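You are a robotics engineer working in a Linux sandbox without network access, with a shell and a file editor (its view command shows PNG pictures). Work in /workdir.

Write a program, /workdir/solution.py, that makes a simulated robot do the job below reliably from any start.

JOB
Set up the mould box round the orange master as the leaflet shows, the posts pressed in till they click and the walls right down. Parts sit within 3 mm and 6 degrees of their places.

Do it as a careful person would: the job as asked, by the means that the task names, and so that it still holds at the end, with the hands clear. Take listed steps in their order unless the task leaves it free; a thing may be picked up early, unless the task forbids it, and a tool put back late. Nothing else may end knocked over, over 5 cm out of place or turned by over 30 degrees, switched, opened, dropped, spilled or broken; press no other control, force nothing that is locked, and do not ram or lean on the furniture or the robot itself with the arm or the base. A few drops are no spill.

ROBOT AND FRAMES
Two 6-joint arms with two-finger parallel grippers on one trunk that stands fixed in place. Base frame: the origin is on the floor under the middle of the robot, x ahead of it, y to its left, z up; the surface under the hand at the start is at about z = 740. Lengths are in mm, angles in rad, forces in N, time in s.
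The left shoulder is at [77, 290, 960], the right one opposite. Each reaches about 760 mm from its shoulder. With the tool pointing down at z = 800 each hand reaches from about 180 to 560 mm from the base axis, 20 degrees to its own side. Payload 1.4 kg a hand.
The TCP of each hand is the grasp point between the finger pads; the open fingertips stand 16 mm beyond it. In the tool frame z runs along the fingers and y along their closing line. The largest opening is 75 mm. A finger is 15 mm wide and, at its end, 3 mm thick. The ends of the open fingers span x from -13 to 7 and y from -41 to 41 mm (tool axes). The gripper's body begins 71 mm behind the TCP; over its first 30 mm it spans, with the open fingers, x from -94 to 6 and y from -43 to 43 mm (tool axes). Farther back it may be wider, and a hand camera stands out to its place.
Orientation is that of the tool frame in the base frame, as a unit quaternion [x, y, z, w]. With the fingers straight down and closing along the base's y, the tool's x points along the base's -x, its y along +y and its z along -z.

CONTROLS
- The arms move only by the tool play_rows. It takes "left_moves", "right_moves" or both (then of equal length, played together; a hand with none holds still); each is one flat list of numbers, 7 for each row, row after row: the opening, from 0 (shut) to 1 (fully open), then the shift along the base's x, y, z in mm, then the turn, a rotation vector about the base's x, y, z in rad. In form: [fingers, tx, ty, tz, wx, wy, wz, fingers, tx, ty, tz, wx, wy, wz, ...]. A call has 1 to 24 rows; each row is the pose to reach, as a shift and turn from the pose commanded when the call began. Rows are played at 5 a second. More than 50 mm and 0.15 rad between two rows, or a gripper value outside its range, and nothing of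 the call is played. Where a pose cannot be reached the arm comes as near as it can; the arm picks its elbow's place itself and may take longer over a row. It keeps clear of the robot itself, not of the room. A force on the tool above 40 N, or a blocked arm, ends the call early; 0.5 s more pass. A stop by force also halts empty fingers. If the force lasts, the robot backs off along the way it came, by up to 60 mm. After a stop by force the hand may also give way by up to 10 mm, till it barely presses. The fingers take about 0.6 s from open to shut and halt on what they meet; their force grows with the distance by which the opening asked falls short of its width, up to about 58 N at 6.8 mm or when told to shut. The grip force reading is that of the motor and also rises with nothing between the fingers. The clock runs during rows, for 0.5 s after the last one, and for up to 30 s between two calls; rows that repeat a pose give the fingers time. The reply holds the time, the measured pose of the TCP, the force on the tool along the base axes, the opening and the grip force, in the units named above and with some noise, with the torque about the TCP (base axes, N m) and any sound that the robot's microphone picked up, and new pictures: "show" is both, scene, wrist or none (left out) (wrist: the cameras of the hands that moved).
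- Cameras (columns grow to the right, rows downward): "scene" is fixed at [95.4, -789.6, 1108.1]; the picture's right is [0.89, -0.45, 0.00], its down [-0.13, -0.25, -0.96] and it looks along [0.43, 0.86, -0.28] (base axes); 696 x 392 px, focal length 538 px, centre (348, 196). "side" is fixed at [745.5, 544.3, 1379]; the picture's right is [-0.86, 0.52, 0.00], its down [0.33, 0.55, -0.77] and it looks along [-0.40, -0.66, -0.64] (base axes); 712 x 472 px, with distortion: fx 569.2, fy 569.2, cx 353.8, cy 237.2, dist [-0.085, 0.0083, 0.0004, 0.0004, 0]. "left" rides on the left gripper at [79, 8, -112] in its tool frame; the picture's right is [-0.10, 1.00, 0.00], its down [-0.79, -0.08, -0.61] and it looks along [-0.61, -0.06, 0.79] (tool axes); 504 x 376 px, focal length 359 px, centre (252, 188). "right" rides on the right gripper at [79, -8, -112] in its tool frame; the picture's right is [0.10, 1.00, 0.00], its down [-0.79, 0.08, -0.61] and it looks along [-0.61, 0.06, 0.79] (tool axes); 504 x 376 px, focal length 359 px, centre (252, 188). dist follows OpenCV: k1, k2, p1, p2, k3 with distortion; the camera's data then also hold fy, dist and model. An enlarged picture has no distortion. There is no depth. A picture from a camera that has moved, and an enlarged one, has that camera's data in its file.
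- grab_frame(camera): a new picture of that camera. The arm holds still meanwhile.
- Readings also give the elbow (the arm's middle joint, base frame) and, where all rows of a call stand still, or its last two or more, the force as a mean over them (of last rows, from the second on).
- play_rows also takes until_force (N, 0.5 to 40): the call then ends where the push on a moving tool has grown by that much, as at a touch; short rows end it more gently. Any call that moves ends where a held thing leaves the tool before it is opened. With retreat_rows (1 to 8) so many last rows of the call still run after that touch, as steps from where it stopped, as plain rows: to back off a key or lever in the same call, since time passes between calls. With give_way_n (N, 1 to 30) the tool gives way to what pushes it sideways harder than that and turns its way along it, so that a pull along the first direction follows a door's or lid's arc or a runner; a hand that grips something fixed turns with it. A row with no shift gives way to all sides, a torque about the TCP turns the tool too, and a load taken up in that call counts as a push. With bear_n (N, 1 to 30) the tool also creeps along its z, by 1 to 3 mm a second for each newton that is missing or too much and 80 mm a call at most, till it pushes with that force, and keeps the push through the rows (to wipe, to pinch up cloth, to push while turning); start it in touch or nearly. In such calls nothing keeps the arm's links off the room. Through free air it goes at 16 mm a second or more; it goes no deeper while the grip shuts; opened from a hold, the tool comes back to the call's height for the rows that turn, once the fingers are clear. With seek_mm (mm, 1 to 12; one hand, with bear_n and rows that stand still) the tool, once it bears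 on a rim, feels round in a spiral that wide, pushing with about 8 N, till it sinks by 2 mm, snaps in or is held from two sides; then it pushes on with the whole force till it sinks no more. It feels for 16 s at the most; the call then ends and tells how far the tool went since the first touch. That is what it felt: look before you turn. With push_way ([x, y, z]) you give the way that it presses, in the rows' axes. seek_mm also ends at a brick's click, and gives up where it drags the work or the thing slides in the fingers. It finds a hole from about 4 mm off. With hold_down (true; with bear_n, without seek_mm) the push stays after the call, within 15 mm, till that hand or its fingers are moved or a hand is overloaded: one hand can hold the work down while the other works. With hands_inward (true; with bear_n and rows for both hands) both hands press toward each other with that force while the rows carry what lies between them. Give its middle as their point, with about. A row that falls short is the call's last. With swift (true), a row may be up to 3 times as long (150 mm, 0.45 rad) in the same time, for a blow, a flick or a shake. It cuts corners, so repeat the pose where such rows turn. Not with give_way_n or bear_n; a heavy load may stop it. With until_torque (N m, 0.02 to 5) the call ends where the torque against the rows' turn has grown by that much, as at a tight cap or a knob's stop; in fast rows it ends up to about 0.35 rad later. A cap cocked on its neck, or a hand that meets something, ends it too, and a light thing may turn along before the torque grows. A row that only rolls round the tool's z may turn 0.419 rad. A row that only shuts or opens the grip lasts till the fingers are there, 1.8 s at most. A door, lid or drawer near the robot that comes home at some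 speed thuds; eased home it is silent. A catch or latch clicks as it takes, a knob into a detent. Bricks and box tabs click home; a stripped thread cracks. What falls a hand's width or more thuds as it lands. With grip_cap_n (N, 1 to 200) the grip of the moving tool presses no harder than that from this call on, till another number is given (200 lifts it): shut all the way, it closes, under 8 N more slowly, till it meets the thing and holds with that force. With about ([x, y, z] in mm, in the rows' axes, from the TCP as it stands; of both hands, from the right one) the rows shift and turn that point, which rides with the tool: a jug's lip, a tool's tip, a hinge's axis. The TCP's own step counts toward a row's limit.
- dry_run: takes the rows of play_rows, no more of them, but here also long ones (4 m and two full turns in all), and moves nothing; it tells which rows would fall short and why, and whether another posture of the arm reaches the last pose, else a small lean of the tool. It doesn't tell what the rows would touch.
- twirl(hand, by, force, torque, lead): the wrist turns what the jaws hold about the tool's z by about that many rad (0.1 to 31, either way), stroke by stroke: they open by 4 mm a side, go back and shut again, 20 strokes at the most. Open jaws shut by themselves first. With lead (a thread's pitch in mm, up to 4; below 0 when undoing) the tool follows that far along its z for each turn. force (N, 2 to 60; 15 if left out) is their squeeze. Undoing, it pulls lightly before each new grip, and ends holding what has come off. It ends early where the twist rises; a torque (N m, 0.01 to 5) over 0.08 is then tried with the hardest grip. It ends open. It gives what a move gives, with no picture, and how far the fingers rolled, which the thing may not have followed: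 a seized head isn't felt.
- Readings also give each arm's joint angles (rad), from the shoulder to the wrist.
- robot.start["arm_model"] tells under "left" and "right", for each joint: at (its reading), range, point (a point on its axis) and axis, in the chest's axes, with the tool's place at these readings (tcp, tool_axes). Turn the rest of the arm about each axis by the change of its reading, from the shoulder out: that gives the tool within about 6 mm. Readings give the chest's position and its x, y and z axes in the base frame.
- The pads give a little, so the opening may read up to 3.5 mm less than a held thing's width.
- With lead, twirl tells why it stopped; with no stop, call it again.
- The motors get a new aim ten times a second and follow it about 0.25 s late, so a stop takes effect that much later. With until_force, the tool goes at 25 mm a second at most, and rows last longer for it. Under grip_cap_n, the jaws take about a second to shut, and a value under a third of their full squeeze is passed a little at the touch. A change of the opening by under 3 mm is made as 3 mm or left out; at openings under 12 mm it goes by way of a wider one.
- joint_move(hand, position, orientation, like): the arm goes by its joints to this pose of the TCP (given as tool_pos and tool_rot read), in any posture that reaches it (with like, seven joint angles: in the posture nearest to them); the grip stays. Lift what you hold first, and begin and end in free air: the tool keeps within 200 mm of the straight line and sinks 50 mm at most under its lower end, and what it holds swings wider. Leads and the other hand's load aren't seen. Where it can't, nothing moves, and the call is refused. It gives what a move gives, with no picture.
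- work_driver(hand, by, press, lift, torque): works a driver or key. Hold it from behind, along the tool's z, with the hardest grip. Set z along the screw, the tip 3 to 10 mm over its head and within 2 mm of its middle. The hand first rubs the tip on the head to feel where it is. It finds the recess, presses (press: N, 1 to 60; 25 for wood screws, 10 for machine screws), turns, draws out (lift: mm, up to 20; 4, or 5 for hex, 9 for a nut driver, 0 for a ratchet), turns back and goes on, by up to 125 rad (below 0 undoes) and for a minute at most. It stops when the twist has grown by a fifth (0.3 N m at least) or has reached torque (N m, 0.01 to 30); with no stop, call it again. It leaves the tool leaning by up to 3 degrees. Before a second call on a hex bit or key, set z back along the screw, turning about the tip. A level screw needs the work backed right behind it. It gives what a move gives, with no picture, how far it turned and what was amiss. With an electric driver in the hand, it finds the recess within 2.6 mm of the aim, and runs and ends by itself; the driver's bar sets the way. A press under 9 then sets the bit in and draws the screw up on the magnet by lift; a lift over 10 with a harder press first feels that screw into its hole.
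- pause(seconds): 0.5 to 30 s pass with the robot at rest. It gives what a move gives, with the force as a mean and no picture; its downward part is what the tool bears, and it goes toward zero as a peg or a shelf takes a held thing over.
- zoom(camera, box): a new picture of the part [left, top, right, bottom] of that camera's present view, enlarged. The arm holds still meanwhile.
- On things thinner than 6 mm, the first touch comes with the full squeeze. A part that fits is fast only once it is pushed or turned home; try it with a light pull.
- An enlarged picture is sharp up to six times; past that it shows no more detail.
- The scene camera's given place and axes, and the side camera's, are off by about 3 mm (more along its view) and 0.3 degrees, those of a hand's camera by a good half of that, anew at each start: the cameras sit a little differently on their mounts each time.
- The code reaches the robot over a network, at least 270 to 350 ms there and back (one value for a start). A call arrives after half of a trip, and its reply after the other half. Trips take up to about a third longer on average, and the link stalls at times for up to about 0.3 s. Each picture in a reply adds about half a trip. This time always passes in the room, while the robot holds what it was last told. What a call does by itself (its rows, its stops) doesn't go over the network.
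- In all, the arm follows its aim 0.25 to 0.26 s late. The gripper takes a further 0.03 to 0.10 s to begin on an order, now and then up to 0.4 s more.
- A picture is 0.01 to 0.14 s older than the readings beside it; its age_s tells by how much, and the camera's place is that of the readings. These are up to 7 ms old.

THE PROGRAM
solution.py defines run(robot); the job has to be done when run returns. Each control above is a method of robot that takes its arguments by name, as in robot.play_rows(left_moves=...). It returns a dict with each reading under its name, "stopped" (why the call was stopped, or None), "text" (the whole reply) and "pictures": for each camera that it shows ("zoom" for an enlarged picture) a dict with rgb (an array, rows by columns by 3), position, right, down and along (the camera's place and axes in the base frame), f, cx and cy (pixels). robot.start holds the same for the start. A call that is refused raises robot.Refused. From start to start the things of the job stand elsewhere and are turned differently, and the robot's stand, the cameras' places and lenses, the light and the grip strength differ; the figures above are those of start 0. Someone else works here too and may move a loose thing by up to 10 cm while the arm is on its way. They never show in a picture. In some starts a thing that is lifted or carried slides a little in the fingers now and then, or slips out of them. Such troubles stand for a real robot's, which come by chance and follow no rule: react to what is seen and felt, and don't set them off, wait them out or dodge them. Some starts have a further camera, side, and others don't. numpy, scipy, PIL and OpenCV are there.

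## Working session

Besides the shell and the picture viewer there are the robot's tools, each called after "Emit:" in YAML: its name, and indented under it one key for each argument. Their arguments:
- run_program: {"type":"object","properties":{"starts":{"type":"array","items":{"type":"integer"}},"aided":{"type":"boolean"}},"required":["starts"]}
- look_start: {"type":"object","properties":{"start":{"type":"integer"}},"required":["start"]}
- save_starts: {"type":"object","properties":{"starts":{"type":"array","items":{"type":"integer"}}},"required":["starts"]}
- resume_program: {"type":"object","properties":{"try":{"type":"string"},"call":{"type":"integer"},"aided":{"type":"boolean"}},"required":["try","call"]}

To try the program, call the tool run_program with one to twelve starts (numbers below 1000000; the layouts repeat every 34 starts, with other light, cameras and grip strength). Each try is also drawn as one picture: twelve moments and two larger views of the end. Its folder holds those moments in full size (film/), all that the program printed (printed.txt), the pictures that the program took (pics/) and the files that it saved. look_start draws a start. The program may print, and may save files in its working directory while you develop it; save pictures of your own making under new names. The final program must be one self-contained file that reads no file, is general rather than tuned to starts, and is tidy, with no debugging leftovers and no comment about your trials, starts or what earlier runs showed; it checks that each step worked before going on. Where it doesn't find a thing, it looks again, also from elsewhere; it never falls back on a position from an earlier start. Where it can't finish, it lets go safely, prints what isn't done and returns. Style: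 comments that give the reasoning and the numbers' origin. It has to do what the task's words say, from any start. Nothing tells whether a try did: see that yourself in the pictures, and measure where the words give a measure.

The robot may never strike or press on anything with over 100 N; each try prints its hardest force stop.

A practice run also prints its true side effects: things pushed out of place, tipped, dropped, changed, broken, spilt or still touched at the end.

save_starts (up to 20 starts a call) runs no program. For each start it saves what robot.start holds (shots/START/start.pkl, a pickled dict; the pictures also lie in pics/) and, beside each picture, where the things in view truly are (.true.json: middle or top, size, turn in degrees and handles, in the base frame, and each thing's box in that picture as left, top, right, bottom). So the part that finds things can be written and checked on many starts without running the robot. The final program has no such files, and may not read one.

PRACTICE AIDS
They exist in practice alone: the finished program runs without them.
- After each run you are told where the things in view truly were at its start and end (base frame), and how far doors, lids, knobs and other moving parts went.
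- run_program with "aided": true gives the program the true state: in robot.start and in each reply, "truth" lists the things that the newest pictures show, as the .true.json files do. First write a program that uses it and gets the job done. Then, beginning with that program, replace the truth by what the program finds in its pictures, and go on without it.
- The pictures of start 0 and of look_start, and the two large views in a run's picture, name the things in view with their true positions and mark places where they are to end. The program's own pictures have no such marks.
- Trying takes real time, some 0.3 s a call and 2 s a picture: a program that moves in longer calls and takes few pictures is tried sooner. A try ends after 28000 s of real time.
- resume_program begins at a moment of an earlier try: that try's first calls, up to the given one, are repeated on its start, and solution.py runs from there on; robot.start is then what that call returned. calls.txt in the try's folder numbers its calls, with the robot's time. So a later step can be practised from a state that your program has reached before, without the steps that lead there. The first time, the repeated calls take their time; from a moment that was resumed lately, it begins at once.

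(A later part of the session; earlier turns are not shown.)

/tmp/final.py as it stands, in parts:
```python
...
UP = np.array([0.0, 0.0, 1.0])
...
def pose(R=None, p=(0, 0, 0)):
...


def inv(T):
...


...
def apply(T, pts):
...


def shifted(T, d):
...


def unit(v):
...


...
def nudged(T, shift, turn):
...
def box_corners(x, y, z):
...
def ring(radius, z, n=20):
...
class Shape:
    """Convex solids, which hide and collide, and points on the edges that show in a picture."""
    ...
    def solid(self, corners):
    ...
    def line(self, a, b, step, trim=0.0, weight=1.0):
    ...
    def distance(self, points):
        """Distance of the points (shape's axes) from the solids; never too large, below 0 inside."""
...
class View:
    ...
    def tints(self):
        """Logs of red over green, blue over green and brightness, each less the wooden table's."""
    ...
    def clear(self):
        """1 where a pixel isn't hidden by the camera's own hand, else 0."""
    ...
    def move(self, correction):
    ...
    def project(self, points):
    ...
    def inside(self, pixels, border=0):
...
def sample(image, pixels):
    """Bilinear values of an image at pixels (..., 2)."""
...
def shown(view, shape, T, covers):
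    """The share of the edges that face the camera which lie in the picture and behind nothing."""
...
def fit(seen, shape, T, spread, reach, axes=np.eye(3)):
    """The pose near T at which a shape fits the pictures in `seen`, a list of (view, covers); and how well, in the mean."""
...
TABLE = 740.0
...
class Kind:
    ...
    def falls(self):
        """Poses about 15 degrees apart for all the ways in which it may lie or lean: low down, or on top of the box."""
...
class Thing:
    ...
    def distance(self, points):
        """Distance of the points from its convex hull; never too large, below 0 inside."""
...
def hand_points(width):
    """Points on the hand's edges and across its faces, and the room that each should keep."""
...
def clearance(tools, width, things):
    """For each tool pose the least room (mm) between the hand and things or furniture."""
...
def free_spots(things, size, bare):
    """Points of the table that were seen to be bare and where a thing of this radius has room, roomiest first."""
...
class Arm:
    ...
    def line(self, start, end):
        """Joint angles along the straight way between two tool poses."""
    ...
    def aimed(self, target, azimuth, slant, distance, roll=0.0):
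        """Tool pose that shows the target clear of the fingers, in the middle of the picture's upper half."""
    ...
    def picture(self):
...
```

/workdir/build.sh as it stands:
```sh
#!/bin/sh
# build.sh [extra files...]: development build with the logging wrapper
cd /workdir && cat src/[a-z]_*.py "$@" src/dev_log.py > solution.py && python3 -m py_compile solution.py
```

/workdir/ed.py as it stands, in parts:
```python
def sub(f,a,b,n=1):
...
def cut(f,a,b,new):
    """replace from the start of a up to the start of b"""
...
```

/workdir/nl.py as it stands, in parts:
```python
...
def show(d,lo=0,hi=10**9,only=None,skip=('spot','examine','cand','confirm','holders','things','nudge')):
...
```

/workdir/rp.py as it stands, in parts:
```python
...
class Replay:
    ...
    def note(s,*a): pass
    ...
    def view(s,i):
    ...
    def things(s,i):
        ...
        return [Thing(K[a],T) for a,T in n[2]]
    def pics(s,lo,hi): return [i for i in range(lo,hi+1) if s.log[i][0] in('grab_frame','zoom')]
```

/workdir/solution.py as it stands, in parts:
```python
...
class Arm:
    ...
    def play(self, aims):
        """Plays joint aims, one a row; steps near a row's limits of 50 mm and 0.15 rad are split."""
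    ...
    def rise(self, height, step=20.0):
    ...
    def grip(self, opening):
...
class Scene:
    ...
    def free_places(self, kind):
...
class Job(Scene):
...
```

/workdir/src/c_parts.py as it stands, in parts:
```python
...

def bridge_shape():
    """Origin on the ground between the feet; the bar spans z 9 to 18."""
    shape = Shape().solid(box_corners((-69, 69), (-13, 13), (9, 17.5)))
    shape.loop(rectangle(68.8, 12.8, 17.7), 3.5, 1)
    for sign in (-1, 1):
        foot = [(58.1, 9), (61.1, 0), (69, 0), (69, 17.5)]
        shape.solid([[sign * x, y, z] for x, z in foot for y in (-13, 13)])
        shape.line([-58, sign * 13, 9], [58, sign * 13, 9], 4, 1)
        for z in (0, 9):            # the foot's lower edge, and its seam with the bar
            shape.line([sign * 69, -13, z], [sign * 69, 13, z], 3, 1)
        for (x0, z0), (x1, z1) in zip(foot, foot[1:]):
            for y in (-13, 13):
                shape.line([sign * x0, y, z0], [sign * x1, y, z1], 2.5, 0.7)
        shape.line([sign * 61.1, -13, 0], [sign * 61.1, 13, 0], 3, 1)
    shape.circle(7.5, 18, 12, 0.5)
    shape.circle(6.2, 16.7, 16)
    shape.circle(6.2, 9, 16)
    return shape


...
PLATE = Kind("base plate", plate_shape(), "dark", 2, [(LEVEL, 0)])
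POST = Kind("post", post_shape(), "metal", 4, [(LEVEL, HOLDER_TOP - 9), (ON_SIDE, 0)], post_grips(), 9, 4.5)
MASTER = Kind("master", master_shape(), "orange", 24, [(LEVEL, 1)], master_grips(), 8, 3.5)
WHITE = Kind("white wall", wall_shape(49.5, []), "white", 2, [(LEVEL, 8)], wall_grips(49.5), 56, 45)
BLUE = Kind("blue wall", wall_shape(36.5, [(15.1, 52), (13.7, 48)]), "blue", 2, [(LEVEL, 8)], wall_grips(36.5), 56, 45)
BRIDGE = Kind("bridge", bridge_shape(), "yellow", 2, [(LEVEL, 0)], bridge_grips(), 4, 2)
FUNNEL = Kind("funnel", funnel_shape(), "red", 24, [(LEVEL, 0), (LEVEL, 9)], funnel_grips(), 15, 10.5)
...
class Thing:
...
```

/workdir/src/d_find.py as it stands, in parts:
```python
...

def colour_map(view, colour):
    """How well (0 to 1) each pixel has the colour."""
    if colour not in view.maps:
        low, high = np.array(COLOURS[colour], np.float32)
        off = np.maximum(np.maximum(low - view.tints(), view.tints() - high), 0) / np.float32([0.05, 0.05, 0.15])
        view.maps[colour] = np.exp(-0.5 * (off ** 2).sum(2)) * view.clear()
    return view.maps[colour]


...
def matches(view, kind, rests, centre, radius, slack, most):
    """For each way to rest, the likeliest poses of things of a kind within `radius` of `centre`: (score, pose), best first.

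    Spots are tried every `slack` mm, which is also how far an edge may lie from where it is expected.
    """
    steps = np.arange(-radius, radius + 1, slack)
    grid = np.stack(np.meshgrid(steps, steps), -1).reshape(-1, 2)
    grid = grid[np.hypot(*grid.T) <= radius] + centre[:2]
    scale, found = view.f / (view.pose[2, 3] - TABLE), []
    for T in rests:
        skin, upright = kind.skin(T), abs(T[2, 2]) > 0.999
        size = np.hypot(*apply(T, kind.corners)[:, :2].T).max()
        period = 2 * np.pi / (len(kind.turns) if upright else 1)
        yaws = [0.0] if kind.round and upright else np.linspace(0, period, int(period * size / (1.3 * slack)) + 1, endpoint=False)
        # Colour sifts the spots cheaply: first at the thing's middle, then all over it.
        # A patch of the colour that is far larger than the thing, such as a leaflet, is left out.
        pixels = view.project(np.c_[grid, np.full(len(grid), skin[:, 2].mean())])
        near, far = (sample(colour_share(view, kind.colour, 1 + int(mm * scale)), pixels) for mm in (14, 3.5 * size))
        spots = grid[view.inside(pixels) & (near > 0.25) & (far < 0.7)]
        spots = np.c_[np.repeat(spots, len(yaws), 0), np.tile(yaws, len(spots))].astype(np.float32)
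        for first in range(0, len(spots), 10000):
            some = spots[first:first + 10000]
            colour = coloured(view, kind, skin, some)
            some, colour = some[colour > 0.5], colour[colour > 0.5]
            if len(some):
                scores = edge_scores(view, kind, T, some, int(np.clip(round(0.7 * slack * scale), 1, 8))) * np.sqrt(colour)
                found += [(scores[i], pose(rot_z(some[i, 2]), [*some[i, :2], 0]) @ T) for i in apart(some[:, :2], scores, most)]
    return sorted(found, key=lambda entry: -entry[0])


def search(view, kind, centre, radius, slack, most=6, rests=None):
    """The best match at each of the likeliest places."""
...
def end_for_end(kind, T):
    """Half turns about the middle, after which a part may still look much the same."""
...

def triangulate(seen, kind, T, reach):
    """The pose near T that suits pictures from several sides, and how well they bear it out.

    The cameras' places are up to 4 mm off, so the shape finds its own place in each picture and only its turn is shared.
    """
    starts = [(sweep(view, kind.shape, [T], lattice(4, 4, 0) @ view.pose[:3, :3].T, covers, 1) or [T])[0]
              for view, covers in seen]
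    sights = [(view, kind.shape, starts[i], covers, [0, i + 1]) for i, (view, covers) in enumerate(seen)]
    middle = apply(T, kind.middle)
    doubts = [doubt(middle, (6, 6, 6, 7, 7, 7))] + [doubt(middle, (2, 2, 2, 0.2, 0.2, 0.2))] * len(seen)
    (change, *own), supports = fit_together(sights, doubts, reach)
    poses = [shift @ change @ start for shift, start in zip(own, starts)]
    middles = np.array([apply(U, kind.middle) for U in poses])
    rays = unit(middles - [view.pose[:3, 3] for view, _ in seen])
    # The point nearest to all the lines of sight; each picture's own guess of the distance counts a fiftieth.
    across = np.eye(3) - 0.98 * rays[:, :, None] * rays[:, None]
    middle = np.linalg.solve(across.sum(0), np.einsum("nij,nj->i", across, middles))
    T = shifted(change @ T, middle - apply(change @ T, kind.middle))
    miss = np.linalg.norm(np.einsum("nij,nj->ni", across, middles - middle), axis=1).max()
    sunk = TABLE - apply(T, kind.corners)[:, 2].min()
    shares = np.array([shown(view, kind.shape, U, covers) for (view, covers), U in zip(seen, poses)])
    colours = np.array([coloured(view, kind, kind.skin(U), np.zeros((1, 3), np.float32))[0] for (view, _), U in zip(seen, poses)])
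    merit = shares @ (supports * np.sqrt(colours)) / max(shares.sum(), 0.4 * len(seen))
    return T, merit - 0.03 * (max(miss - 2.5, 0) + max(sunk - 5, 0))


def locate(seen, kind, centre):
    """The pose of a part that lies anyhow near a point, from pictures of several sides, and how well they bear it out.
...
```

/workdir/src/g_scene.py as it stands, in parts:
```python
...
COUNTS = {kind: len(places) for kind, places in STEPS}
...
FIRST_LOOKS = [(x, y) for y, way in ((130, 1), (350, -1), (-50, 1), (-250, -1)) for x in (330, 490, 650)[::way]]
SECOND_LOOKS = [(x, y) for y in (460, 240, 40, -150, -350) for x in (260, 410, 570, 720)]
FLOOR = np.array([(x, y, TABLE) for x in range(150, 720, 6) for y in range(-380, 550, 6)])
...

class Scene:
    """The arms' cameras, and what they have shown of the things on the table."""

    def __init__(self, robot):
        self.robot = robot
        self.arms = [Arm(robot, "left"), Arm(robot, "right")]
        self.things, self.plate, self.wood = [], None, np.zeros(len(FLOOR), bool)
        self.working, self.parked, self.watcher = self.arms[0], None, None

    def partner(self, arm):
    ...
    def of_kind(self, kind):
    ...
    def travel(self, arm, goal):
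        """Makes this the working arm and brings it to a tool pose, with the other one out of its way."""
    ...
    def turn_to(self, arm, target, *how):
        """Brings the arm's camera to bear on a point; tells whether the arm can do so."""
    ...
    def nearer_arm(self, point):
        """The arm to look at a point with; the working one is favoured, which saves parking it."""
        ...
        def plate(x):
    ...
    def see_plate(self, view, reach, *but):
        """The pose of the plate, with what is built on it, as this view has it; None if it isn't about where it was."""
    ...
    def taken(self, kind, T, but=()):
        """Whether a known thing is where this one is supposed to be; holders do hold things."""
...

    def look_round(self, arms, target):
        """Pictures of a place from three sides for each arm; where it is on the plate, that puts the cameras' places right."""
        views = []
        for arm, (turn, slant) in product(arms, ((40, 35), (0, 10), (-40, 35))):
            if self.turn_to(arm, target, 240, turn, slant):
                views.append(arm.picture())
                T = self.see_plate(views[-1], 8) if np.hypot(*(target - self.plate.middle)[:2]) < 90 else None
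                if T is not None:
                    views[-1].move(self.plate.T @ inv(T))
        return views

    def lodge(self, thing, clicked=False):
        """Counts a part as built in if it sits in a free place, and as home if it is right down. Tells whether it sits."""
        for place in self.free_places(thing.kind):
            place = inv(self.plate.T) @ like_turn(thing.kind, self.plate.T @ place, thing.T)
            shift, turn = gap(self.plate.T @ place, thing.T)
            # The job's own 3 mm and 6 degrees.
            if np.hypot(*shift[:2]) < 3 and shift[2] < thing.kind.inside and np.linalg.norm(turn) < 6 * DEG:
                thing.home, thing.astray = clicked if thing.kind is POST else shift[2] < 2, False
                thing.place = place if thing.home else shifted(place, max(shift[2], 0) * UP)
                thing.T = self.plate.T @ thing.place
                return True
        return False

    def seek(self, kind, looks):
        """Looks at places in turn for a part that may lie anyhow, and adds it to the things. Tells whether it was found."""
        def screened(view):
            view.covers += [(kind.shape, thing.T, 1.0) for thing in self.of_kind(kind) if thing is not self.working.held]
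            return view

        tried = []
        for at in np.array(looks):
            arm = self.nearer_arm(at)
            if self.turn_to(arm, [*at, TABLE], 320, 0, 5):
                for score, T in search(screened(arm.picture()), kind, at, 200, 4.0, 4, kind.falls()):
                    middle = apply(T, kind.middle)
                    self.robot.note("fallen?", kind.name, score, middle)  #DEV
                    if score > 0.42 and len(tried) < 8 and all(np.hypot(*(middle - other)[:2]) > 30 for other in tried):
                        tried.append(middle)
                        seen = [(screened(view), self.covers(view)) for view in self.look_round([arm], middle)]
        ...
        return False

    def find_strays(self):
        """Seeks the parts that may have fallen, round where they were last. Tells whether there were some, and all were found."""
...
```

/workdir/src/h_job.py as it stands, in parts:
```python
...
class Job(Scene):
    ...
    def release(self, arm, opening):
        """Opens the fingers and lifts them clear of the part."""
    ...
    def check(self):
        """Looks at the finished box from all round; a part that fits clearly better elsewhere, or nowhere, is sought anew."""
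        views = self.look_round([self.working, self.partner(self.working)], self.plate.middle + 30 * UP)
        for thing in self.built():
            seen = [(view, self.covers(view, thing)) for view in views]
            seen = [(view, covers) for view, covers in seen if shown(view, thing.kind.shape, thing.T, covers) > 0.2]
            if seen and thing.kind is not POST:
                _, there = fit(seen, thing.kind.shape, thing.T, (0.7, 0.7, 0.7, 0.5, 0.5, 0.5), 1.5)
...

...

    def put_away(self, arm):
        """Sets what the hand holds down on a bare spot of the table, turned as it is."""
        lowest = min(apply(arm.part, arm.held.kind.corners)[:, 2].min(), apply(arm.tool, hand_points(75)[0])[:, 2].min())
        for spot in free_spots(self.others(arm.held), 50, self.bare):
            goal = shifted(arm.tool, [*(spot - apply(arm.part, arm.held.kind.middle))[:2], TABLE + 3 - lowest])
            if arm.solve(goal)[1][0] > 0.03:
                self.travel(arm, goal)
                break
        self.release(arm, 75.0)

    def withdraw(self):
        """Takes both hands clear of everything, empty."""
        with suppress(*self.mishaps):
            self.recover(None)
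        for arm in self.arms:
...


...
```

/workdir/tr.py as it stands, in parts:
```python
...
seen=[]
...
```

View /tmp/a.png

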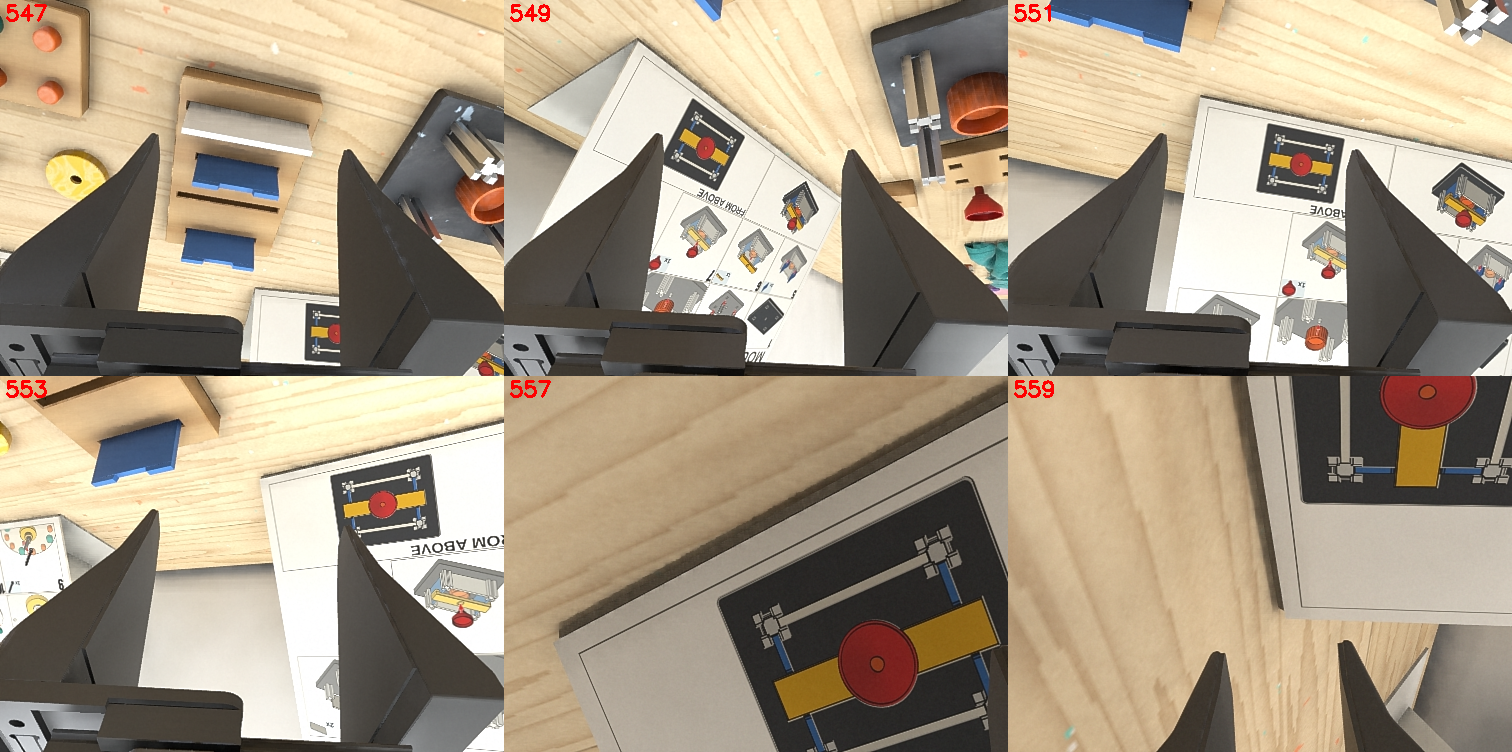

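```bash
cd /workdir; cat > t58.py <<'E'
from rp import *
ims=[]; out={}
for run in sys.argv[1:]:
    R=Replay('runs/'+run); J=R.job
    t=[n[0] for n in R.notes if n[1]=='things'][0]; s=max(n[0] for n in R.notes if n[1]=='spot' and n[0]<t)
    wood=np.zeros(len(FLOOR),bool); cnt=np.zeros(len(FLOOR)); yes=np.zeros(len(FLOOR))
    for i in R.pics(s+1,t):
        if R.log[i][0]!='grab_frame': continue
        v=R.view(i); ray=unit(v.pose[:3,:3]@[0,-0.24,1]); p=v.pose[:3,3]+ray*(TABLE-v.pose[2,3])/ray[2]
        if min(np.hypot(*(np.array(FIRST_LOOKS+SECOND_LOOKS)-p[:2]).T))>14 or np.linalg.norm(p-v.pose[:3,3])<325: continue
        px=v.project(FLOOR); w=(np.abs(sample(v.tints(),px))<[0.08,0.15,0.6]).all(1); vis=v.inside(px)&(sample(v.clear(),px)>0.5)
        wood|=vis&w; cnt+=vis; yes+=vis&w
    near=np.zeros(len(FLOOR),bool)
    for th in R.things(t): near|=th.distance(FLOOR+10*UP)<12
    im=np.stack([wood*255,wood*255,np.where(near,255,wood*255)],1).astype(np.uint8); im[cnt==0]=(90,0,0)
    im=cv2.resize(im.reshape(95,155,3)[::-1,::-1],None,fx=2.6,fy=2.6,interpolation=0); cv2.putText(im,run[-3:],(3,14),0,0.5,(0,200,0),1); ims.append(im)
    out[run]=wood|near
pickle.dump(out,open('/tmp/wood.pkl','wb'))
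cv2.imwrite('/tmp/a.png',np.vstack([np.hstack(ims[k:k+3]) for k in range(0,len(ims),3)]))
E
export OMP_NUM_THREADS=1 OPENBLAS_NUM_THREADS=1; time python3 t58.py $(ls runs | grep ^023)
```

```text
real	0m38.813s
user	0m36.095s
sys	0m1.187s
```

View /tmp/a.png

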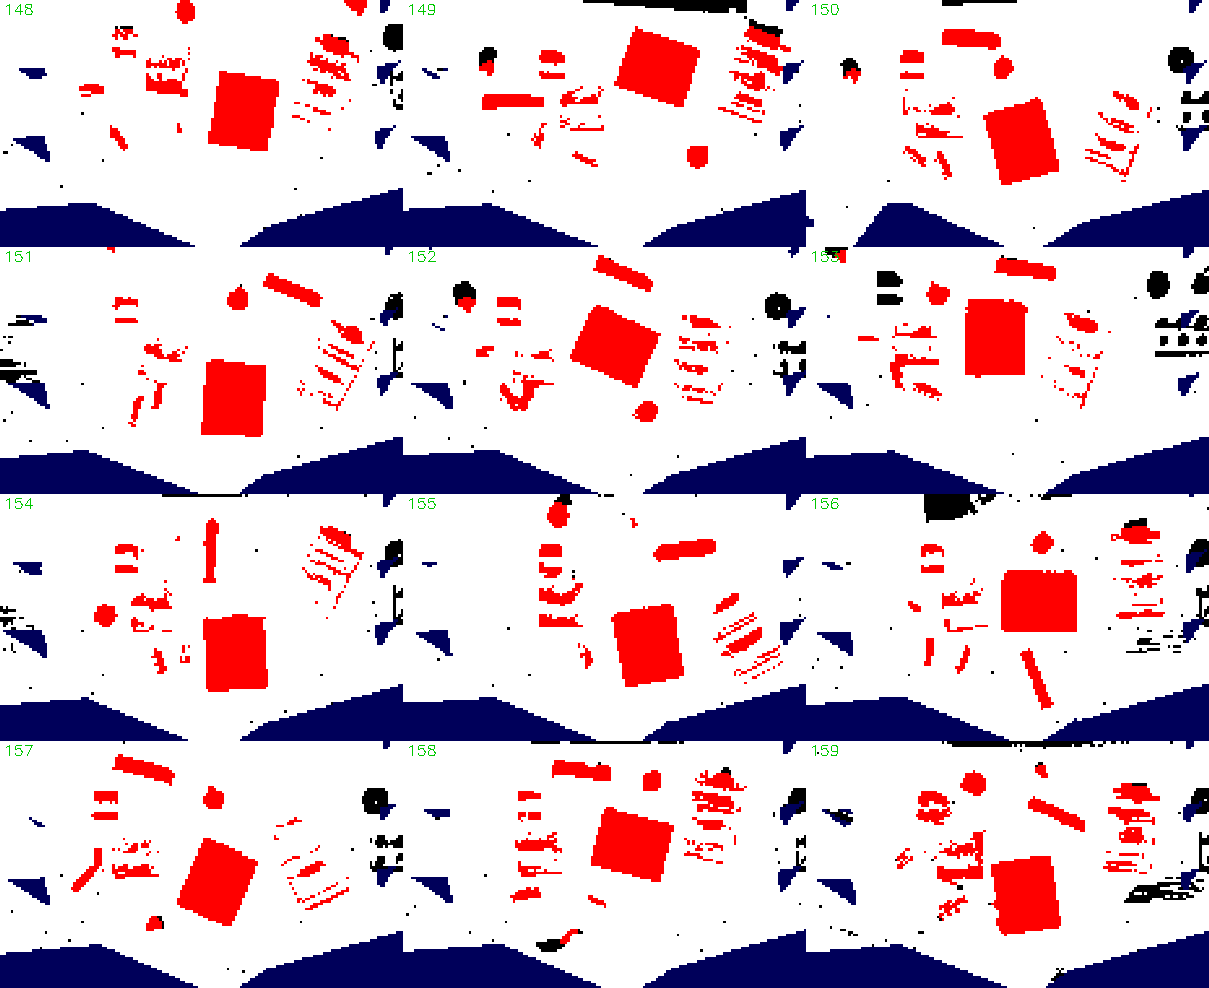

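```bash
cd /workdir; cp -r src src_v7; cat > /tmp/e1.py <<'E'
import sys; sys.path.insert(0,'/workdir')
from ed import *
sub('c_parts.py','''def bridge_shape():''','''def notch_shape():
    """The edges that tell which way up a blue wall is: its notch, and the straight stretch opposite."""
    shape = Shape().solid(box_corners((-36.5, 36.5), (-2.5, 2.5), (0, 48)))
    for sign, y in product((-1, 1), (-2.5, 2.5)):
        shape.line([0, y, 0], [sign * 13, y, 0], 1)
        shape.line([0, y, 48], [sign * 13, y, 48], 1)
        shape.line([sign * 13.7, y, 48], [sign * 15.1, y, 52], 1)
    return shape


def bridge_shape():''')
sub('d_find.py','''def triangulate(''','''def notch_shown(seen, T):
    """Of a blue wall's pose and the same upside down, the one whose notch the pictures show; in doubt, the first."""
    poses, merits = (T, end_for_end(BLUE, T)[0]), np.zeros(2)
    for (view, covers), (i, U) in product(seen, enumerate(poses)):
        U, _ = fit([(view, covers)], BLUE.shape, U, (2, 2, 2, 0.5, 0.5, 0.5), 3)
        _, support = fit([(view, covers)], notch_shape(), U, (0.1,) * 6, 0.5)
        merits[i] += (support - 0.45) * shown(view, notch_shape(), U, covers)
    global MERITS; MERITS = merits  #DEV
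    return poses[int(merits[1] > merits[0] + 0.1)]


def triangulate(''')
sub('g_scene.py','''class Scene:''','''def borne(kind, T, things):
    """Whether the table and the things bear a part up in this pose, give or take a picture's error."""
    points = apply(T, kind.shape.points)
    touching = np.min([points[:, 2] - TABLE] + [thing.distance(points) for thing in things], 0) < 7
    outward = (points[touching] - apply(T, kind.middle)) @ ring(1, 0, 12).T
    return touching.any() and outward.max(0).min() > -8


class Scene:''')
E
python3 /tmp/e1.py; cat > t59.py <<'E'
from rp import *
K={k.name:k for k in (PLATE,POST,MASTER,WHITE,BLUE,BRIDGE,FUNNEL)}
def world(R,i):
    th=[t for t in R.things(i) if t.kind not in COUNTS and t.kind is not PLATE]
    n=[n for n in R.notes if n[1]=='plate' and n[0]<=i and n[3]>0.38][-1]
    P=n[5]; pl=Thing(PLATE,P); b=[Thing(K[a],P@T) for a,T in n[7]]
    for t,(a,T) in zip(b,n[7]): t.place=T
    return [pl]+th+b
def true_of(R,i,kind,mid):
    c=[t for j in range(i-8,i+1) for t in (R.log[j][2].get('truth') or []) if kind.name in t['name'] and 'holder' not in t['name']]
    return min(c,key=lambda t:np.linalg.norm(t['centre']-mid),default=None)
if __name__=='__main__':
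  for run in sorted(glob.glob('runs/0[12][0-9]_*')):
    if int(run[5:8])<19 or not os.path.exists(run+'/log.pkl'): continue
    D=pickle.load(open(run+'/log.pkl','rb'))
    F=[n for n in D['notes'] if n[1]=='fallen' and n[4] is not None and n[3]>0.3]
    if not F: continue
    R=Replay.__new__(Replay); R.notes=D['notes']; R.log=D['log']; line=run[5:]+': '
    for n in F:
        kind=K[n[2]]; mid=apply(n[4],kind.middle); t=true_of(R,n[0],kind,mid)
        err=np.linalg.norm(t['centre']-mid) if t else 999
        try: b=borne(kind,n[4],world(R,n[0]))
        except IndexError: b=None
        line+='%s%s %.2f%s%s | '%(n[2][:2],n[0] if (err>9)==bool(b) else '',n[3],' FAKE%.0f'%err if err>9 else '',' AIR' if not b else '')
    print(line)
E
python3 t59.py
```

```text
019_start50: ma 0.74 | wh 0.89 | br 0.67 | 
019_start64: po 0.54 | bl 0.67 | 
019_start66: ma 0.62 | bl 0.59 | fu 0.68 | 
019_start67: ma 0.76 | wh 0.81 | br 0.67 | 
019_start70: ma 0.67 | bl 0.61 | fu 0.61 | 
019_start72: ma 0.69 | bl 0.60 | fu 0.63 | 
019_start75: wh 0.85 | br 0.67 | 
019_start77: po 0.73 | ma 0.83 | wh 0.75 | wh 0.77 | bl 0.43 | bl790 0.80 AIR | bl802 0.80 AIR | 
019_start81: po 0.65 | bl 0.71 | bl 0.72 | bl 0.71 | bl 0.71 | bl 0.74 | bl 0.73 | bl 0.72 | bl 0.73 | bl 0.73 | 
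019_start84: bl 0.40 | br 0.70 | fu 0.77 | 
019_start87: bl 0.63 | br 0.74 | 
019_start89: ma 0.79 | wh 0.79 | wh 0.80 | wh 0.78 | wh 0.79 | wh 0.81 | wh 0.78 | wh 0.77 | wh 0.79 | wh 0.78 | 
020_start64: wh 0.83 | bl 0.68 | bl 0.69 | fu 0.66 | 
020_start66: wh 0.77 | bl 0.68 | fu 0.65 | fu 0.65 | fu 0.66 | fu 0.63 | fu 0.65 | fu 0.64 | fu 0.63 | fu 0.64 | fu 0.64 | fu 0.67 | fu 0.67 | 
020_start68: wh 0.83 | bl 0.70 | fu 0.49 | 
020_start71: wh 0.77 | bl 0.65 | fu 0.44 | 
020_start73: wh424 0.72 FAKE29 | bl 0.69 | fu 0.59 | 
020_start77: fu 0.82 | 
020_start78: wh 0.59 FAKE149 AIR | wh 0.41 FAKE198 AIR | wh 0.41 FAKE185 AIR | wh 0.41 FAKE334 AIR | wh 0.31 FAKE189 AIR | fu 0.63 | 
020_start79: bl 0.70 | fu 0.63 | 
020_start81: po 0.69 | wh 0.46 FAKE87 AIR | wh 0.40 FAKE64 AIR | wh 0.39 FAKE80 AIR | wh 0.39 FAKE97 AIR | wh 0.39 FAKE83 AIR | wh 0.37 FAKE77 AIR | wh 0.35 FAKE93 AIR | wh 0.42 FAKE105 AIR | wh 0.54 FAKE245 AIR | wh 0.63 FAKE230 AIR | 
020_start85: br 0.73 | fu 0.63 | fu 0.64 | fu 0.65 | fu 0.65 | fu 0.64 | fu 0.64 | fu 0.65 | fu 0.64 | fu 0.64 | fu 0.65 | fu 0.65 | 
020_start87: wh 0.74 | bl 0.63 | fu 0.57 | 
020_start89: wh 0.80 | bl 0.72 | bl 0.72 | bl 0.36 FAKE37 AIR | bl 0.77 | bl 0.76 | bl 0.59 | bl 0.76 | bl 0.76 | bl 0.75 | bl 0.74 | bl 0.75 | 
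021_start123: po 0.61 | 
021_start129: po 0.54 | ma 0.61 | 
021_start131: po 0.65 | 
021_start134: br 0.58 | 
022_start136: ma 0.74 | 
022_start137: po 0.58 | 
022_start138: po 0.57 | br 0.64 | 
022_start143: po 0.63 | 
023_start148: wh 0.85 | wh 0.90 | bl 0.66 | bl 0.56 | 
023_start149: po 0.63 | wh 0.89 | bl 0.78 | bl 0.76 | bl 0.79 | bl 0.81 | bl 0.76 | bl 0.78 | bl 0.77 | bl 0.78 | bl 0.78 | bl 0.79 | bl 0.76 | bl 0.77 | bl 0.80 | 
023_start150: wh 0.86 | wh 0.86 | wh 0.86 | wh 0.87 | wh 0.86 | wh 0.71 | bl 0.81 | bl 0.75 | 
023_start151: po 0.58 | bl 0.67 | bl 0.70 | 
023_start152: bl 0.69 | 
023_start153: wh 0.35 FAKE202 AIR | wh 0.95 | bl 0.70 | bl 0.72 | br 0.73 | 
023_start154: bl 0.77 | bl 0.80 | 
023_start155: wh 0.78 | wh 0.85 | bl 0.71 | bl 0.61 | 
023_start156: wh 0.56 FAKE236 AIR | wh 0.68 FAKE337 AIR | wh 0.51 FAKE237 AIR | wh 0.58 FAKE408 AIR | wh 0.55 FAKE328 AIR | wh 0.78 FAKE266 AIR | wh 0.79 FAKE268 AIR | wh 0.40 FAKE345 AIR | 
023_start157: wh 0.81 | bl 0.76 | bl 0.78 | bl 0.77 | bl 0.70 | 
023_start158: wh 0.87 | wh 0.86 | bl 0.64 | bl 0.62 | bl 0.61 | bl 0.64 | bl 0.64 | bl 0.62 | bl 0.63 | bl 0.63 | bl 0.64 | bl 0.63 | bl 0.64 | bl 0.63 | bl 0.64 | 
023_start159: wh 0.83 | wh 0.75 | bl 0.69 | bl 0.69 | 
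```

```bash
cd /workdir; python3 nl.py runs/019_start77 740 805 fallen,move,trouble; python3 tr.py runs/019_start77 "wall" 740 805; cat > t60.py <<'E'
from t59 import *
import dev
for run in sorted(glob.glob('runs/0[12][0-9]_*')):
    if int(run[5:8])<19 or not os.path.exists(run+'/log.pkl'): continue
    D=pickle.load(open(run+'/log.pkl','rb'))
    F=[n for n in D['notes'] if n[1]=='fallen' and n[4] is not None and n[3]>0.38 and n[2]=='blue wall'][:3]
    if not F: continue
    R=Replay(run); J=R.job; line=run[5:]+': '
    for n in F:
        T=n[4]; mid=apply(T,BLUE.middle); t=true_of(R,n[0],BLUE,mid)
        q=max(m[0] for m in R.notes if m[1]=='fallen?' and m[0]<n[0])
        J.things=world(R,n[0]); J.plate=J.things[0]; seen=[]
        for i in R.pics(q+1,n[0]):
            v=R.view(i); seen.append((v,J.covers(v)))
        U=notch_shown(seen,T)
        line+='[%d est %.0f true %.0f: %.2f %.2f] '%(n[0],np.degrees(np.arccos(T[2,2])),t['tilt'],*dev.MERITS)
    print(line,flush=True)
E
export OMP_NUM_THREADS=1 OPENBLAS_NUM_THREADS=1; time python3 t60.py
```

```text
778 fallen blue wall 0.43 [552.  -94.  763.2] up [-0.0, 0.91, -0.42]
778 trouble no way was found to move a blue wall
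790 fallen blue wall 0.80 [551.6 -90.6 769.1] up [-0.0, -0.86, -0.51]
790 trouble no way was found to move a blue wall
802 fallen blue wall 0.80 [551.8 -90.5 769.3] up [-0.0, -0.86, -0.51]
802 move blue wall right 23.8 tilt 180 None
740 long white wall [389.  61. 782.] yaw -89.0 tilt 0
740 notched blue wall [432.   8. 782.] yaw -179.0 tilt 0
740 long white wall [473.  64. 782.] yaw -89.0 tilt 0
740 notched blue wall [572. -87. 755.] yaw -67.0 tilt 121
019_start64: [563 est 90 true 90: 0.17 0.07] 
019_start66: [478 est 90 true 90: 0.36 -0.69] 
019_start70: [530 est 0 true 0: 0.51 -0.59] 
019_start72: [550 est 0 true 0: 0.64 -0.73] 
019_start77: [778 est 115 true 121: 0.79 -0.80] [790 est 121 true 121: 1.21 -0.44] [802 est 121 true 121: 1.17 -0.45] 
019_start81: [637 est 126 true 127: 1.14 -0.51] [683 est 126 true 127: 1.13 -0.50] [695 est 126 true 127: 1.14 -0.54] 
019_start84: [610 est 89 true 93: 0.15 -0.69] 
019_start87: [524 est 92 true 91: 0.91 -1.14] 
020_start64: [595 est 179 true 0: -0.16 0.79] [601 est 0 true 0: 0.77 -0.81] 
020_start66: [473 est 9 true 10: 0.65 -0.81] 
020_start68: [536 est 0 true 0: 0.74 -0.29] 
020_start71: [526 est 104 true 105: 0.92 -0.45] 
020_start73: [528 est 90 true 90: 0.91 -1.23] 
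020_start79: [553 est 5 true 6: 0.96 -0.68] 
020_start87: [517 est 100 true 100: 1.02 -1.02] 
020_start89: [653 est 122 true 122: 1.33 -1.34] [681 est 121 true 121: 1.34 -1.34] [716 est 120 true 120: 1.33 -1.30] 
023_start148: [663 est 90 true 90: 0.57 -0.53] [773 est 0 true 0: 0.94 -0.80] 
023_start149: [613 est 90 true 90: 0.87 -0.81] [661 est 90 true 90: 0.86 -0.79] [674 est 90 true 90: 0.86 -0.79] 
023_start150: [793 est 179 true 0: 0.06 0.65] [928 est 1 true 0: 0.48 -0.25] 
023_start151: [647 est 90 true 90: 1.00 -0.81] [725 est 1 true 0: 0.83 -0.04] 
023_start152: [665 est 128 true 128: 1.05 -1.30] 
023_start153: [611 est 90 true 90: 1.05 -1.14] [617 est 90 true 90: 1.04 -1.12] 
023_start154: [544 est 83 true 84: 0.98 -0.97] [567 est 90 true 90: 1.24 -1.11] 
023_start155: [583 est 127 true 127: 1.29 -1.34] [667 est 90 true 90: 0.98 -0.59] 
023_start157: [669 est 128 true 128: 1.33 -1.34] [730 est 127 true 127: 1.36 -1.33] [742 est 127 true 127: 1.35 -1.34] 
023_start158: [613 est 61 true 61: 0.65 -1.01] [675 est 64 true 63: 0.46 -0.88] [687 est 64 true 63: 0.47 -0.86] 
023_start159: [608 est 0 true 0: 0.65 -0.95] [673 est 1 true 0: 0.67 -0.65] 
real	1m10.798s
user	1m5.794s
sys	0m2.144s
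```

```bash
cd /workdir; cat > t61.py <<'E'
from t59 import *
run='runs/019_start77'
D=pickle.load(open(run+'/log.pkl','rb')); R=Replay.__new__(Replay); R.notes=D['notes']; R.log=D['log']
n=[n for n in R.notes if n[1]=='fallen' and n[0]==790][0]
W=world(R,790)
p=apply(n[4],BLUE.shape.points); print(p[:,2].min())
for t in W: print(t.kind.name,t.middle,np.degrees(np.arctan2(t.T[1,0],t.T[0,0])),t.distance(p).min())
for j in (0,786,790):
  for t in R.log[j][2].get('truth') or []:
    if 'holder' in t['name'] or 'rack' in t['name'] or 'plate' in t['name']: print(j,t['name'],t['centre'],t['yaw'],t.get('size'))
print([n[0] for n in R.notes if n[1]=='things'])
E
python3 t61.py
```

```text
740.370015443178
base plate [429.78  65.65 747.38] 90.96380161854277 38.28276688055945
wall holder [ 458.4  -132.74  749.25] -65.882540399233 7.012161165524049
post holder [442.27 242.69 749.1 ] 86.04980651002677 219.4679037151119
funnel holder [564.83 308.66 751.79] 0.2077128237125398 319.4987197415662
post [472.84  11.43 779.57] 0.9632744742178454 57.98200700287458
post [388.85  10.02 779.93] 0.9632744742178454 136.4145429731276
post [470.99 121.42 779.33] -89.03619838145723 151.98225611875682
white wall [387.94  65.02 782.31] 90.96380161854277 143.91454297312748
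blue wall [430.86  10.73 782.25] 0.9632744742178625 67.91454297312731
post [387.  120.  779.7] -89.03619838145724 160.4518324445212
master [429.89  65.7  772.63] -89.03589208250006 139.54446454716782
white wall [471.93  66.43 781.95] -89.03619838145724 71.08008822914664
0 mould base plate [431.0, 63.0, 752.0] -89.0 [170.0, 140.0, 24.0]
0 post holder [445.0, 238.0, 750.0] -94.0 [104.0, 104.0, 20.0]
0 wall holder [457.0, -135.0, 750.0] -66.0 [116.0, 192.0, 20.0]
0 funnel holder [566.0, 305.0, 752.0] -90.0 [56.0, 56.0, 24.0]
786 mould base plate [431.0, 63.0, 752.0] -89.0 [170.0, 140.0, 24.0]
786 wall holder [472.0, -129.0, 750.0] -67.0 [116.0, 192.0, 20.0]
790 mould base plate [431.0, 63.0, 752.0] -89.0 [170.0, 140.0, 24.0]
790 wall holder [472.0, -129.0, 750.0] -67.0 [116.0, 192.0, 20.0]
[227, 778]
```

```bash
cd /workdir; for r in runs/02[123]_*; do echo -n "${r#runs/}: "; grep -h TROUBLE $r/printed.txt | grep -E "where it was|otherwise" | head -3 | cut -c9-70 | tr '\n' '|'; echo; done | grep '|'; cat > t62.py <<'E'
import pickle,glob,numpy as np
for run in sorted(glob.glob('runs/0[12][0-9]_*')):
    if int(run[5:8])<16: continue
    try: D=pickle.load(open(run+'/log.pkl','rb'))
    except: continue
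    first={}; out={}
    for i,(n,kw,r) in enumerate(D['log']):
        for t in r.get('truth') or []:
            if 'holder' in t['name'] or 'base plate' in t['name']:
                f=first.setdefault(t['name'],np.array(t['centre'])); d=np.linalg.norm(t['centre']-f)
                if d>8 and t['name'] not in out: out[t['name']]=(i,round(d))
    if out: print(run[5:],out)
E
python3 t62.py
```

```text
021_start123: Moved the post isn't where it was 363|
021_start129: Moved the post isn't where it was 350|
021_start134: Moved the bridge isn't where it was 519|
022_start136: Moved the master isn't where it was 415|
022_start138: Trouble the post lies otherwise than it did 263|Moved the post lies otherwise than it did 271|Moved the bridge isn't where it was 611|
023_start149: Moved the post isn't where it was 312|
023_start153: Trouble the bridge lies otherwise than it did 702|
023_start154: Moved the blue wall isn't where it was 556|
023_start156: Moved the white wall isn't where it was 585|Moved the white wall isn't where it was 616|Moved the white wall isn't where it was 679|
016_start81 {'mould base plate': (439, 46), 'post holder': (441, 9)}
019_start77 {'wall holder': (519, 15)}
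020_start64 {'wall holder': (476, 11)}
020_start73 {'wall holder': (442, 11)}
020_start89 {'wall holder': (526, 8)}
```

```bash
cd /workdir; cat > /tmp/e2.py <<'E'
import sys; sys.path.insert(0,'/workdir')
from ed import *
sub('d_find.py','''    global MERITS; MERITS = merits  #DEV
''','')
sub('d_find.py','''    poses, merits = (T, end_for_end(BLUE, T)[0]), np.zeros(2)
''','''    poses, merits, notch = (T, end_for_end(BLUE, T)[0]), np.zeros(2), notch_shape()
''')
sub('d_find.py','''notch_shape(), U, (0.1,) * 6, 0.5)
        merits[i] += (support - 0.45) * shown(view, notch_shape(), U, covers)
    return poses[int(merits[1] > merits[0] + 0.1)]''','''notch, U, (0.1,) * 6, 0.5)
        merits[i] += (support - 0.45) * shown(view, notch, U, covers)
    return poses[merits.argmax()]''')
sub('d_find.py','''the one whose notch the pictures show; in doubt, the first."""''','''the one whose notch the pictures show."""''')
sub('d_find.py','''    grid = grid[np.hypot(*grid.T) <= radius] + centre[:2]
''','''    grid = grid[(np.hypot(*grid.T) <= radius) & (grid[:, 0] + centre[0] < FARTHEST)] + centre[:2]
''')
sub('d_find.py','''

def colour_map(''','''FARTHEST = 770      # beyond this x no hand gets down to the table


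def colour_map(''')
sub('g_scene.py','''    """Whether the table and the things bear a part up in this pose, give or take a picture's error."""
    points = apply(T, kind.shape.points)
    touching = np.min([points[:, 2] - TABLE] + [thing.distance(points) for thing in things], 0) < 7
''','''    """Whether the table and the things bear a part up in this pose; what is fitted to a leaflet's drawings hangs in the air.

    The margins allow for a picture's error, and for a holder that has been nudged.
    """
    points = apply(T, kind.shape.points)
    touching = np.min([points[:, 2] - TABLE] + [thing.distance(points) - 8 for thing in things], 0) < 7
''')
cut('g_scene.py','''    def look_round(''','''    def lodge(''','''    def look_round(self, arms, target):
        """Pictures of a place from three sides for each arm, each with what may hide something in it.

        Where the place is on the plate, that puts the cameras' places right.
        """
        seen = []
        for arm, (turn, slant) in product(arms, ((40, 35), (0, 10), (-40, 35))):
            if self.turn_to(arm, target, 240, turn, slant):
                view = arm.picture()
                seen.append((view, self.covers(view)))
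                T = self.see_plate(view, 8) if np.hypot(*(target - self.plate.middle)[:2]) < 90 else None
                if T is not None:
                    view.move(self.plate.T @ inv(T))
        return seen

''')
cut('g_scene.py','''    def seek(''','''    def find_strays(''','''    def screened(self, view, kind):
        """The view with the known parts of a kind blotted out."""
        view.covers += [(kind.shape, thing.T, 1.0) for thing in self.of_kind(kind) if thing is not self.working.held]
        return view

    def identify(self, arm, kind, middle):
        """Looks from three sides at what may be a fallen part, and adds it to the things if it is. Tells whether it is."""
        seen = [(self.screened(view, kind), covers) for view, covers in self.look_round([arm], middle)]
        T, merit = locate(seen, kind, middle)
        self.robot.note("fallen", kind.name, merit, T)  #DEV
        if merit < 0.38 or self.taken(kind, T) or not borne(kind, T, self.things):
            return False
        if kind is BLUE:
            T = notch_shown(seen, T)
        elif kind is WHITE and T[2, 2] < 0:
            T = end_for_end(kind, T)[0]         # it is the same upside down
        self.things.append(Thing(kind, T))
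        self.things[-1].astray = not self.lodge(self.things[-1])
        return True

    def seek(self, kind, looks):
        """Looks at places in turn for a part that may lie anyhow. Tells whether it was found."""
        tried = []
        for at in np.array(looks):
            arm = self.nearer_arm(at)
            if self.turn_to(arm, [*at, TABLE], 320, 0, 5):
                found = search(self.screened(arm.picture(), kind), kind, at, 200, 4.0, 6, kind.rests + kind.falls())
                # Most things come to lie near where they fell, which is where the first look is aimed.
                found = [(score, apply(T, kind.middle)) for score, T in found if score > 0.42]
                for score, middle in sorted(found, key=lambda entry: np.hypot(*entry[1][:2] - at) / 600 - entry[0]):
                    self.robot.note("fallen?", kind.name, score, middle)  #DEV
                    if len(tried) < 10 and all(np.hypot(*(middle - other)[:2]) > 30 for other in tried):
                        tried.append(middle)
                        if self.identify(arm, kind, middle):
                            return True
        return False

''')
sub('h_job.py','''            seen = [(view, self.covers(view, thing)) for view in views]
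            seen = [(view, covers) for view, covers in seen if shown(view, thing.kind.shape, thing.T, covers) > 0.2]
''','''            seen = [(view, [cover for cover in covers if cover[1] is not thing.T]) for view, covers in all_round]
            seen = [(view, covers) for view, covers in seen if shown(view, thing.kind.shape, thing.T, covers) > 0.2]
''')
sub('h_job.py','''        views = self.look_round([self.working, self.partner(self.working)], self.plate.middle + 30 * UP)''','''        sides = self.look_round([self.working, self.partner(self.working)], self.plate.middle + 30 * UP)''')
sub('h_job.py','for view, covers in all_round]','for view, covers in sides]')
cut('h_job.py','''    def put_away(''','''    def withdraw(''','''    def put_away(self, arm):
        """Sets what the hand holds down on a bare spot of the table, turned as it is."""
        others, middle = self.others(arm.held), apply(arm.part, arm.held.kind.middle)
        lowest = min(apply(arm.part, arm.held.kind.corners)[:, 2].min(), apply(arm.tool, hand_points(75)[0])[:, 2].min())
        goals = [shifted(arm.tool, [*(spot - middle)[:2], TABLE + 3 - lowest])
                 for size in (60, 30) for spot in free_spots(others, size, self.bare)]
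        goals = [goal for goal in goals if arm.solve(goal)[1][0] > 0.03 and clearance(goal[None], 75, others)[0] > -2]
        for goal in goals[:8]:
            with suppress(Stopped):
                self.travel(arm, goal)
                break
        self.release(arm, 75.0)

''')
E
python3 /tmp/e2.py; sed -n 1,18p src/d_find.py; cat > t63.py <<'E'
from t59 import *
R=Replay('runs/023_start156'); J=R.job
for i,at in ((547,np.array([459,-222.])),(578,np.array([677,-32.]))):
    J.things=world(R,i)+[t for t in R.things(i) if t.kind is BLUE]; J.plate=J.things[0]
    t0=time.process_time()
    for s,T in search(J.screened(R.view(i),WHITE),WHITE,at,200,4.0,6,WHITE.rests+WHITE.falls()): print(round(s,2),apply(T,WHITE.middle),T[2,:3])
    print(time.process_time()-t0)
E
export OMP_NUM_THREADS=1 OPENBLAS_NUM_THREADS=1; python3 t63.py; python3 t59.py | grep -E 'FAKE|AIR' | cut -c1-250
```

```text
# ---------------------------------------------------------------- finding things

# Least and greatest tints (see View.tints) of each colour, as measured under varied light.
COLOURS = {"metal": ((-0.25, 0.07, -0.35), (0.02, 0.40, 0.7)),
           "white": ((-0.20, 0.09, -0.45), (-0.02, 0.35, 0.6)),
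           "dark": ((-0.25, 0.15, -1.1), (-0.05, 0.42, -0.25)),
           "blue": ((-1.0, 0.42, -1.5), (-0.24, 1.2, 0.2)),
           "yellow": ((-0.1, -2.0, -1.0), (0.2, -0.42, 0.3)),
           "orange": ((0.33, -0.8, -1.4), (0.85, -0.06, -0.15)),
           "red": ((0.50, 0.0, -2.0), (2.0, 0.5, -0.4)),
           "brown": ((0.03, -0.25, -0.8), (0.2, -0.02, -0.08))}
FARTHEST = 770      # beyond this x no hand gets down to the table


def colour_map(view, colour):
    """How well (0 to 1) each pixel has the colour."""
0.68 [ 607.   -118.    816.08] [-0.2  -0.81 -0.55]
0.68 [ 471.   -226.    780.58] [-0.2  -0.55  0.81]
0.68 [ 591.   -126.    825.82] [ 0.46 -0.78 -0.43]
0.62 [ 627.   -142.    813.33] [ 0.36  0.92 -0.11]
0.61 [ 451.   -226.    772.04] [-0.12 -0.77  0.63]
0.61 [ 607.   -134.    814.04] [-0.12 -0.77  0.63]
11.254518829
0.81 [673.   -52.   797.13] [ 0.61 -0.39 -0.69]
0.79 [737.   -28.   813.33] [ 0.36  0.92 -0.11]
0.78 [ 741.   -116.    763.84] [-0.23 -0.97  0.09]
0.77 [597.    84.   813.43] [ 0.08 -0.73 -0.68]
0.76 [737.   -52.   818.09] [-0.24  0.81 -0.54]
0.76 [657.   -56.   822.58] [-0.2  -0.55  0.81]
69.43004777200001
020_start73: wh424 0.72 FAKE29 | bl 0.69 | fu 0.59 | 
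020_start78: wh 0.59 FAKE149 AIR | wh 0.41 FAKE198 AIR | wh 0.41 FAKE185 AIR | wh 0.41 FAKE334 AIR | wh 0.31 FAKE189 AIR | fu 0.63 | 
020_start81: po 0.69 | wh 0.46 FAKE87 AIR | wh 0.40 FAKE64 AIR | wh 0.39 FAKE80 AIR | wh 0.39 FAKE97 AIR | wh 0.39 FAKE83 AIR | wh 0.37 FAKE77 AIR | wh 0.35 FAKE93 AIR | wh 0.42 FAKE105 AIR | wh 0.54 FAKE245 AIR | wh 0.63 FAKE230 AIR | 
020_start89: wh 0.80 | bl 0.72 | bl 0.72 | bl 0.36 FAKE37 AIR | bl 0.77 | bl 0.76 | bl 0.59 | bl 0.76 | bl 0.76 | bl 0.75 | bl 0.74 | bl 0.75 | 
023_start153: wh 0.35 FAKE202 AIR | wh 0.95 | bl 0.70 | bl 0.72 | br 0.73 | 
023_start156: wh 0.56 FAKE236 AIR | wh 0.68 FAKE337 AIR | wh 0.51 FAKE237 AIR | wh 0.58 FAKE408 AIR | wh 0.55 FAKE328 AIR | wh 0.78 FAKE266 AIR | wh 0.79 FAKE268 AIR | wh 0.40 FAKE345 AIR | 
```

```bash
cd /workdir; for r in runs/01[2-8]_* runs/02[12]_*; do grep -h "slipped out" $r/printed.txt 2>/dev/null | sed "s|^|${r#runs/} |"; done | cut -c1-80; python3 - <<'E'
import json,glob,numpy as np
m={}
for f in glob.glob('/workdir/shots/*/pics/*.true.json'):
    d=json.load(open(f)); d=d if isinstance(d,list) else d.get('things',d)
    for t in d:
        c=t.get('centre') or t.get('middle')
        if c and any(k in t['name'] for k in('post','wall','bridge','funnel','master','base plate')): m[t['name']]=max(m.get(t['name'],0),c[0])
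print(m)
E
./build.sh exp9.py; cat exp9.py
```

```text
021_start129 TROUBLE Moved the master slipped out 437
021_start131 TROUBLE Moved the post slipped out 418
022_start137 TROUBLE Moved the post slipped out 429
{'mould base plate': 560.0, 'fluted master model': 703.0, 'long white wall': 597.0, 'notched blue wall': 643.0, 'yellow bridge bar': 734.0, 'red pouring funnel': 744.0, 'slotted corner post': 586.0, 'wall holder': 552.0, 'post holder': 553.0, 'funnel holder': 616.0}
WALL_LIMIT = 2200
MISHAPS = 6
```

```bash
cd /workdir; sed -i 's/^FARTHEST = 770 /FARTHEST = 810 /' src/d_find.py; cat > exp14.py <<'E'
WALL_LIMIT = 2600
MISHAPS = 10
# Drill: lets one white wall, one blue wall and one other part go on purpose, to practise finding and taking them again.
_build = Job.build_in
DRILL = {}
def _drop(arm, how):
    print("DRILL", arm.held.kind.name, how, apply(arm.part, arm.held.kind.middle).round(), len(arm.robot.log))
    arm.robot.note("drill", arm.held.kind.name, how)
    arm.grip(min(arm.width + 8, 75))
    arm.robot.pause(seconds=0.5)
    arm.grip(0.0)
    arm.play([arm.aim] * 2)
def build_in(self, arm, place):
    if not DRILL:
        rng = DRILL["rng"] = np.random.default_rng(int(abs(self.robot.start["left_tool_pos"][0] * 1000 + self.robot.start["right_tool_pos"][1] * 77)) + 5)
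        DRILL["todo"] = {(WHITE, rng.integers(1, 3)), (BLUE, rng.integers(1, 3)), [(POST, 2), (MASTER, 1), (BRIDGE, 1), (FUNNEL, 1)][rng.integers(4)]}
    rng, kind = DRILL["rng"], arm.held.kind
    key = kind, len(self.free_places(kind))
    if key in DRILL["todo"]:
        DRILL["todo"].remove(key)
        arm.rise(rng.uniform(2, 40)); _drop(arm, "lift")
    _build(self, arm, place)
Job.build_in = build_in
E
./build.sh exp14.py && python3 -m pyflakes solution.py 2>/dev/null | head; awk 'length>130' src/[a-z]_*.py | grep -v DEV
```

```text
(no output)
```

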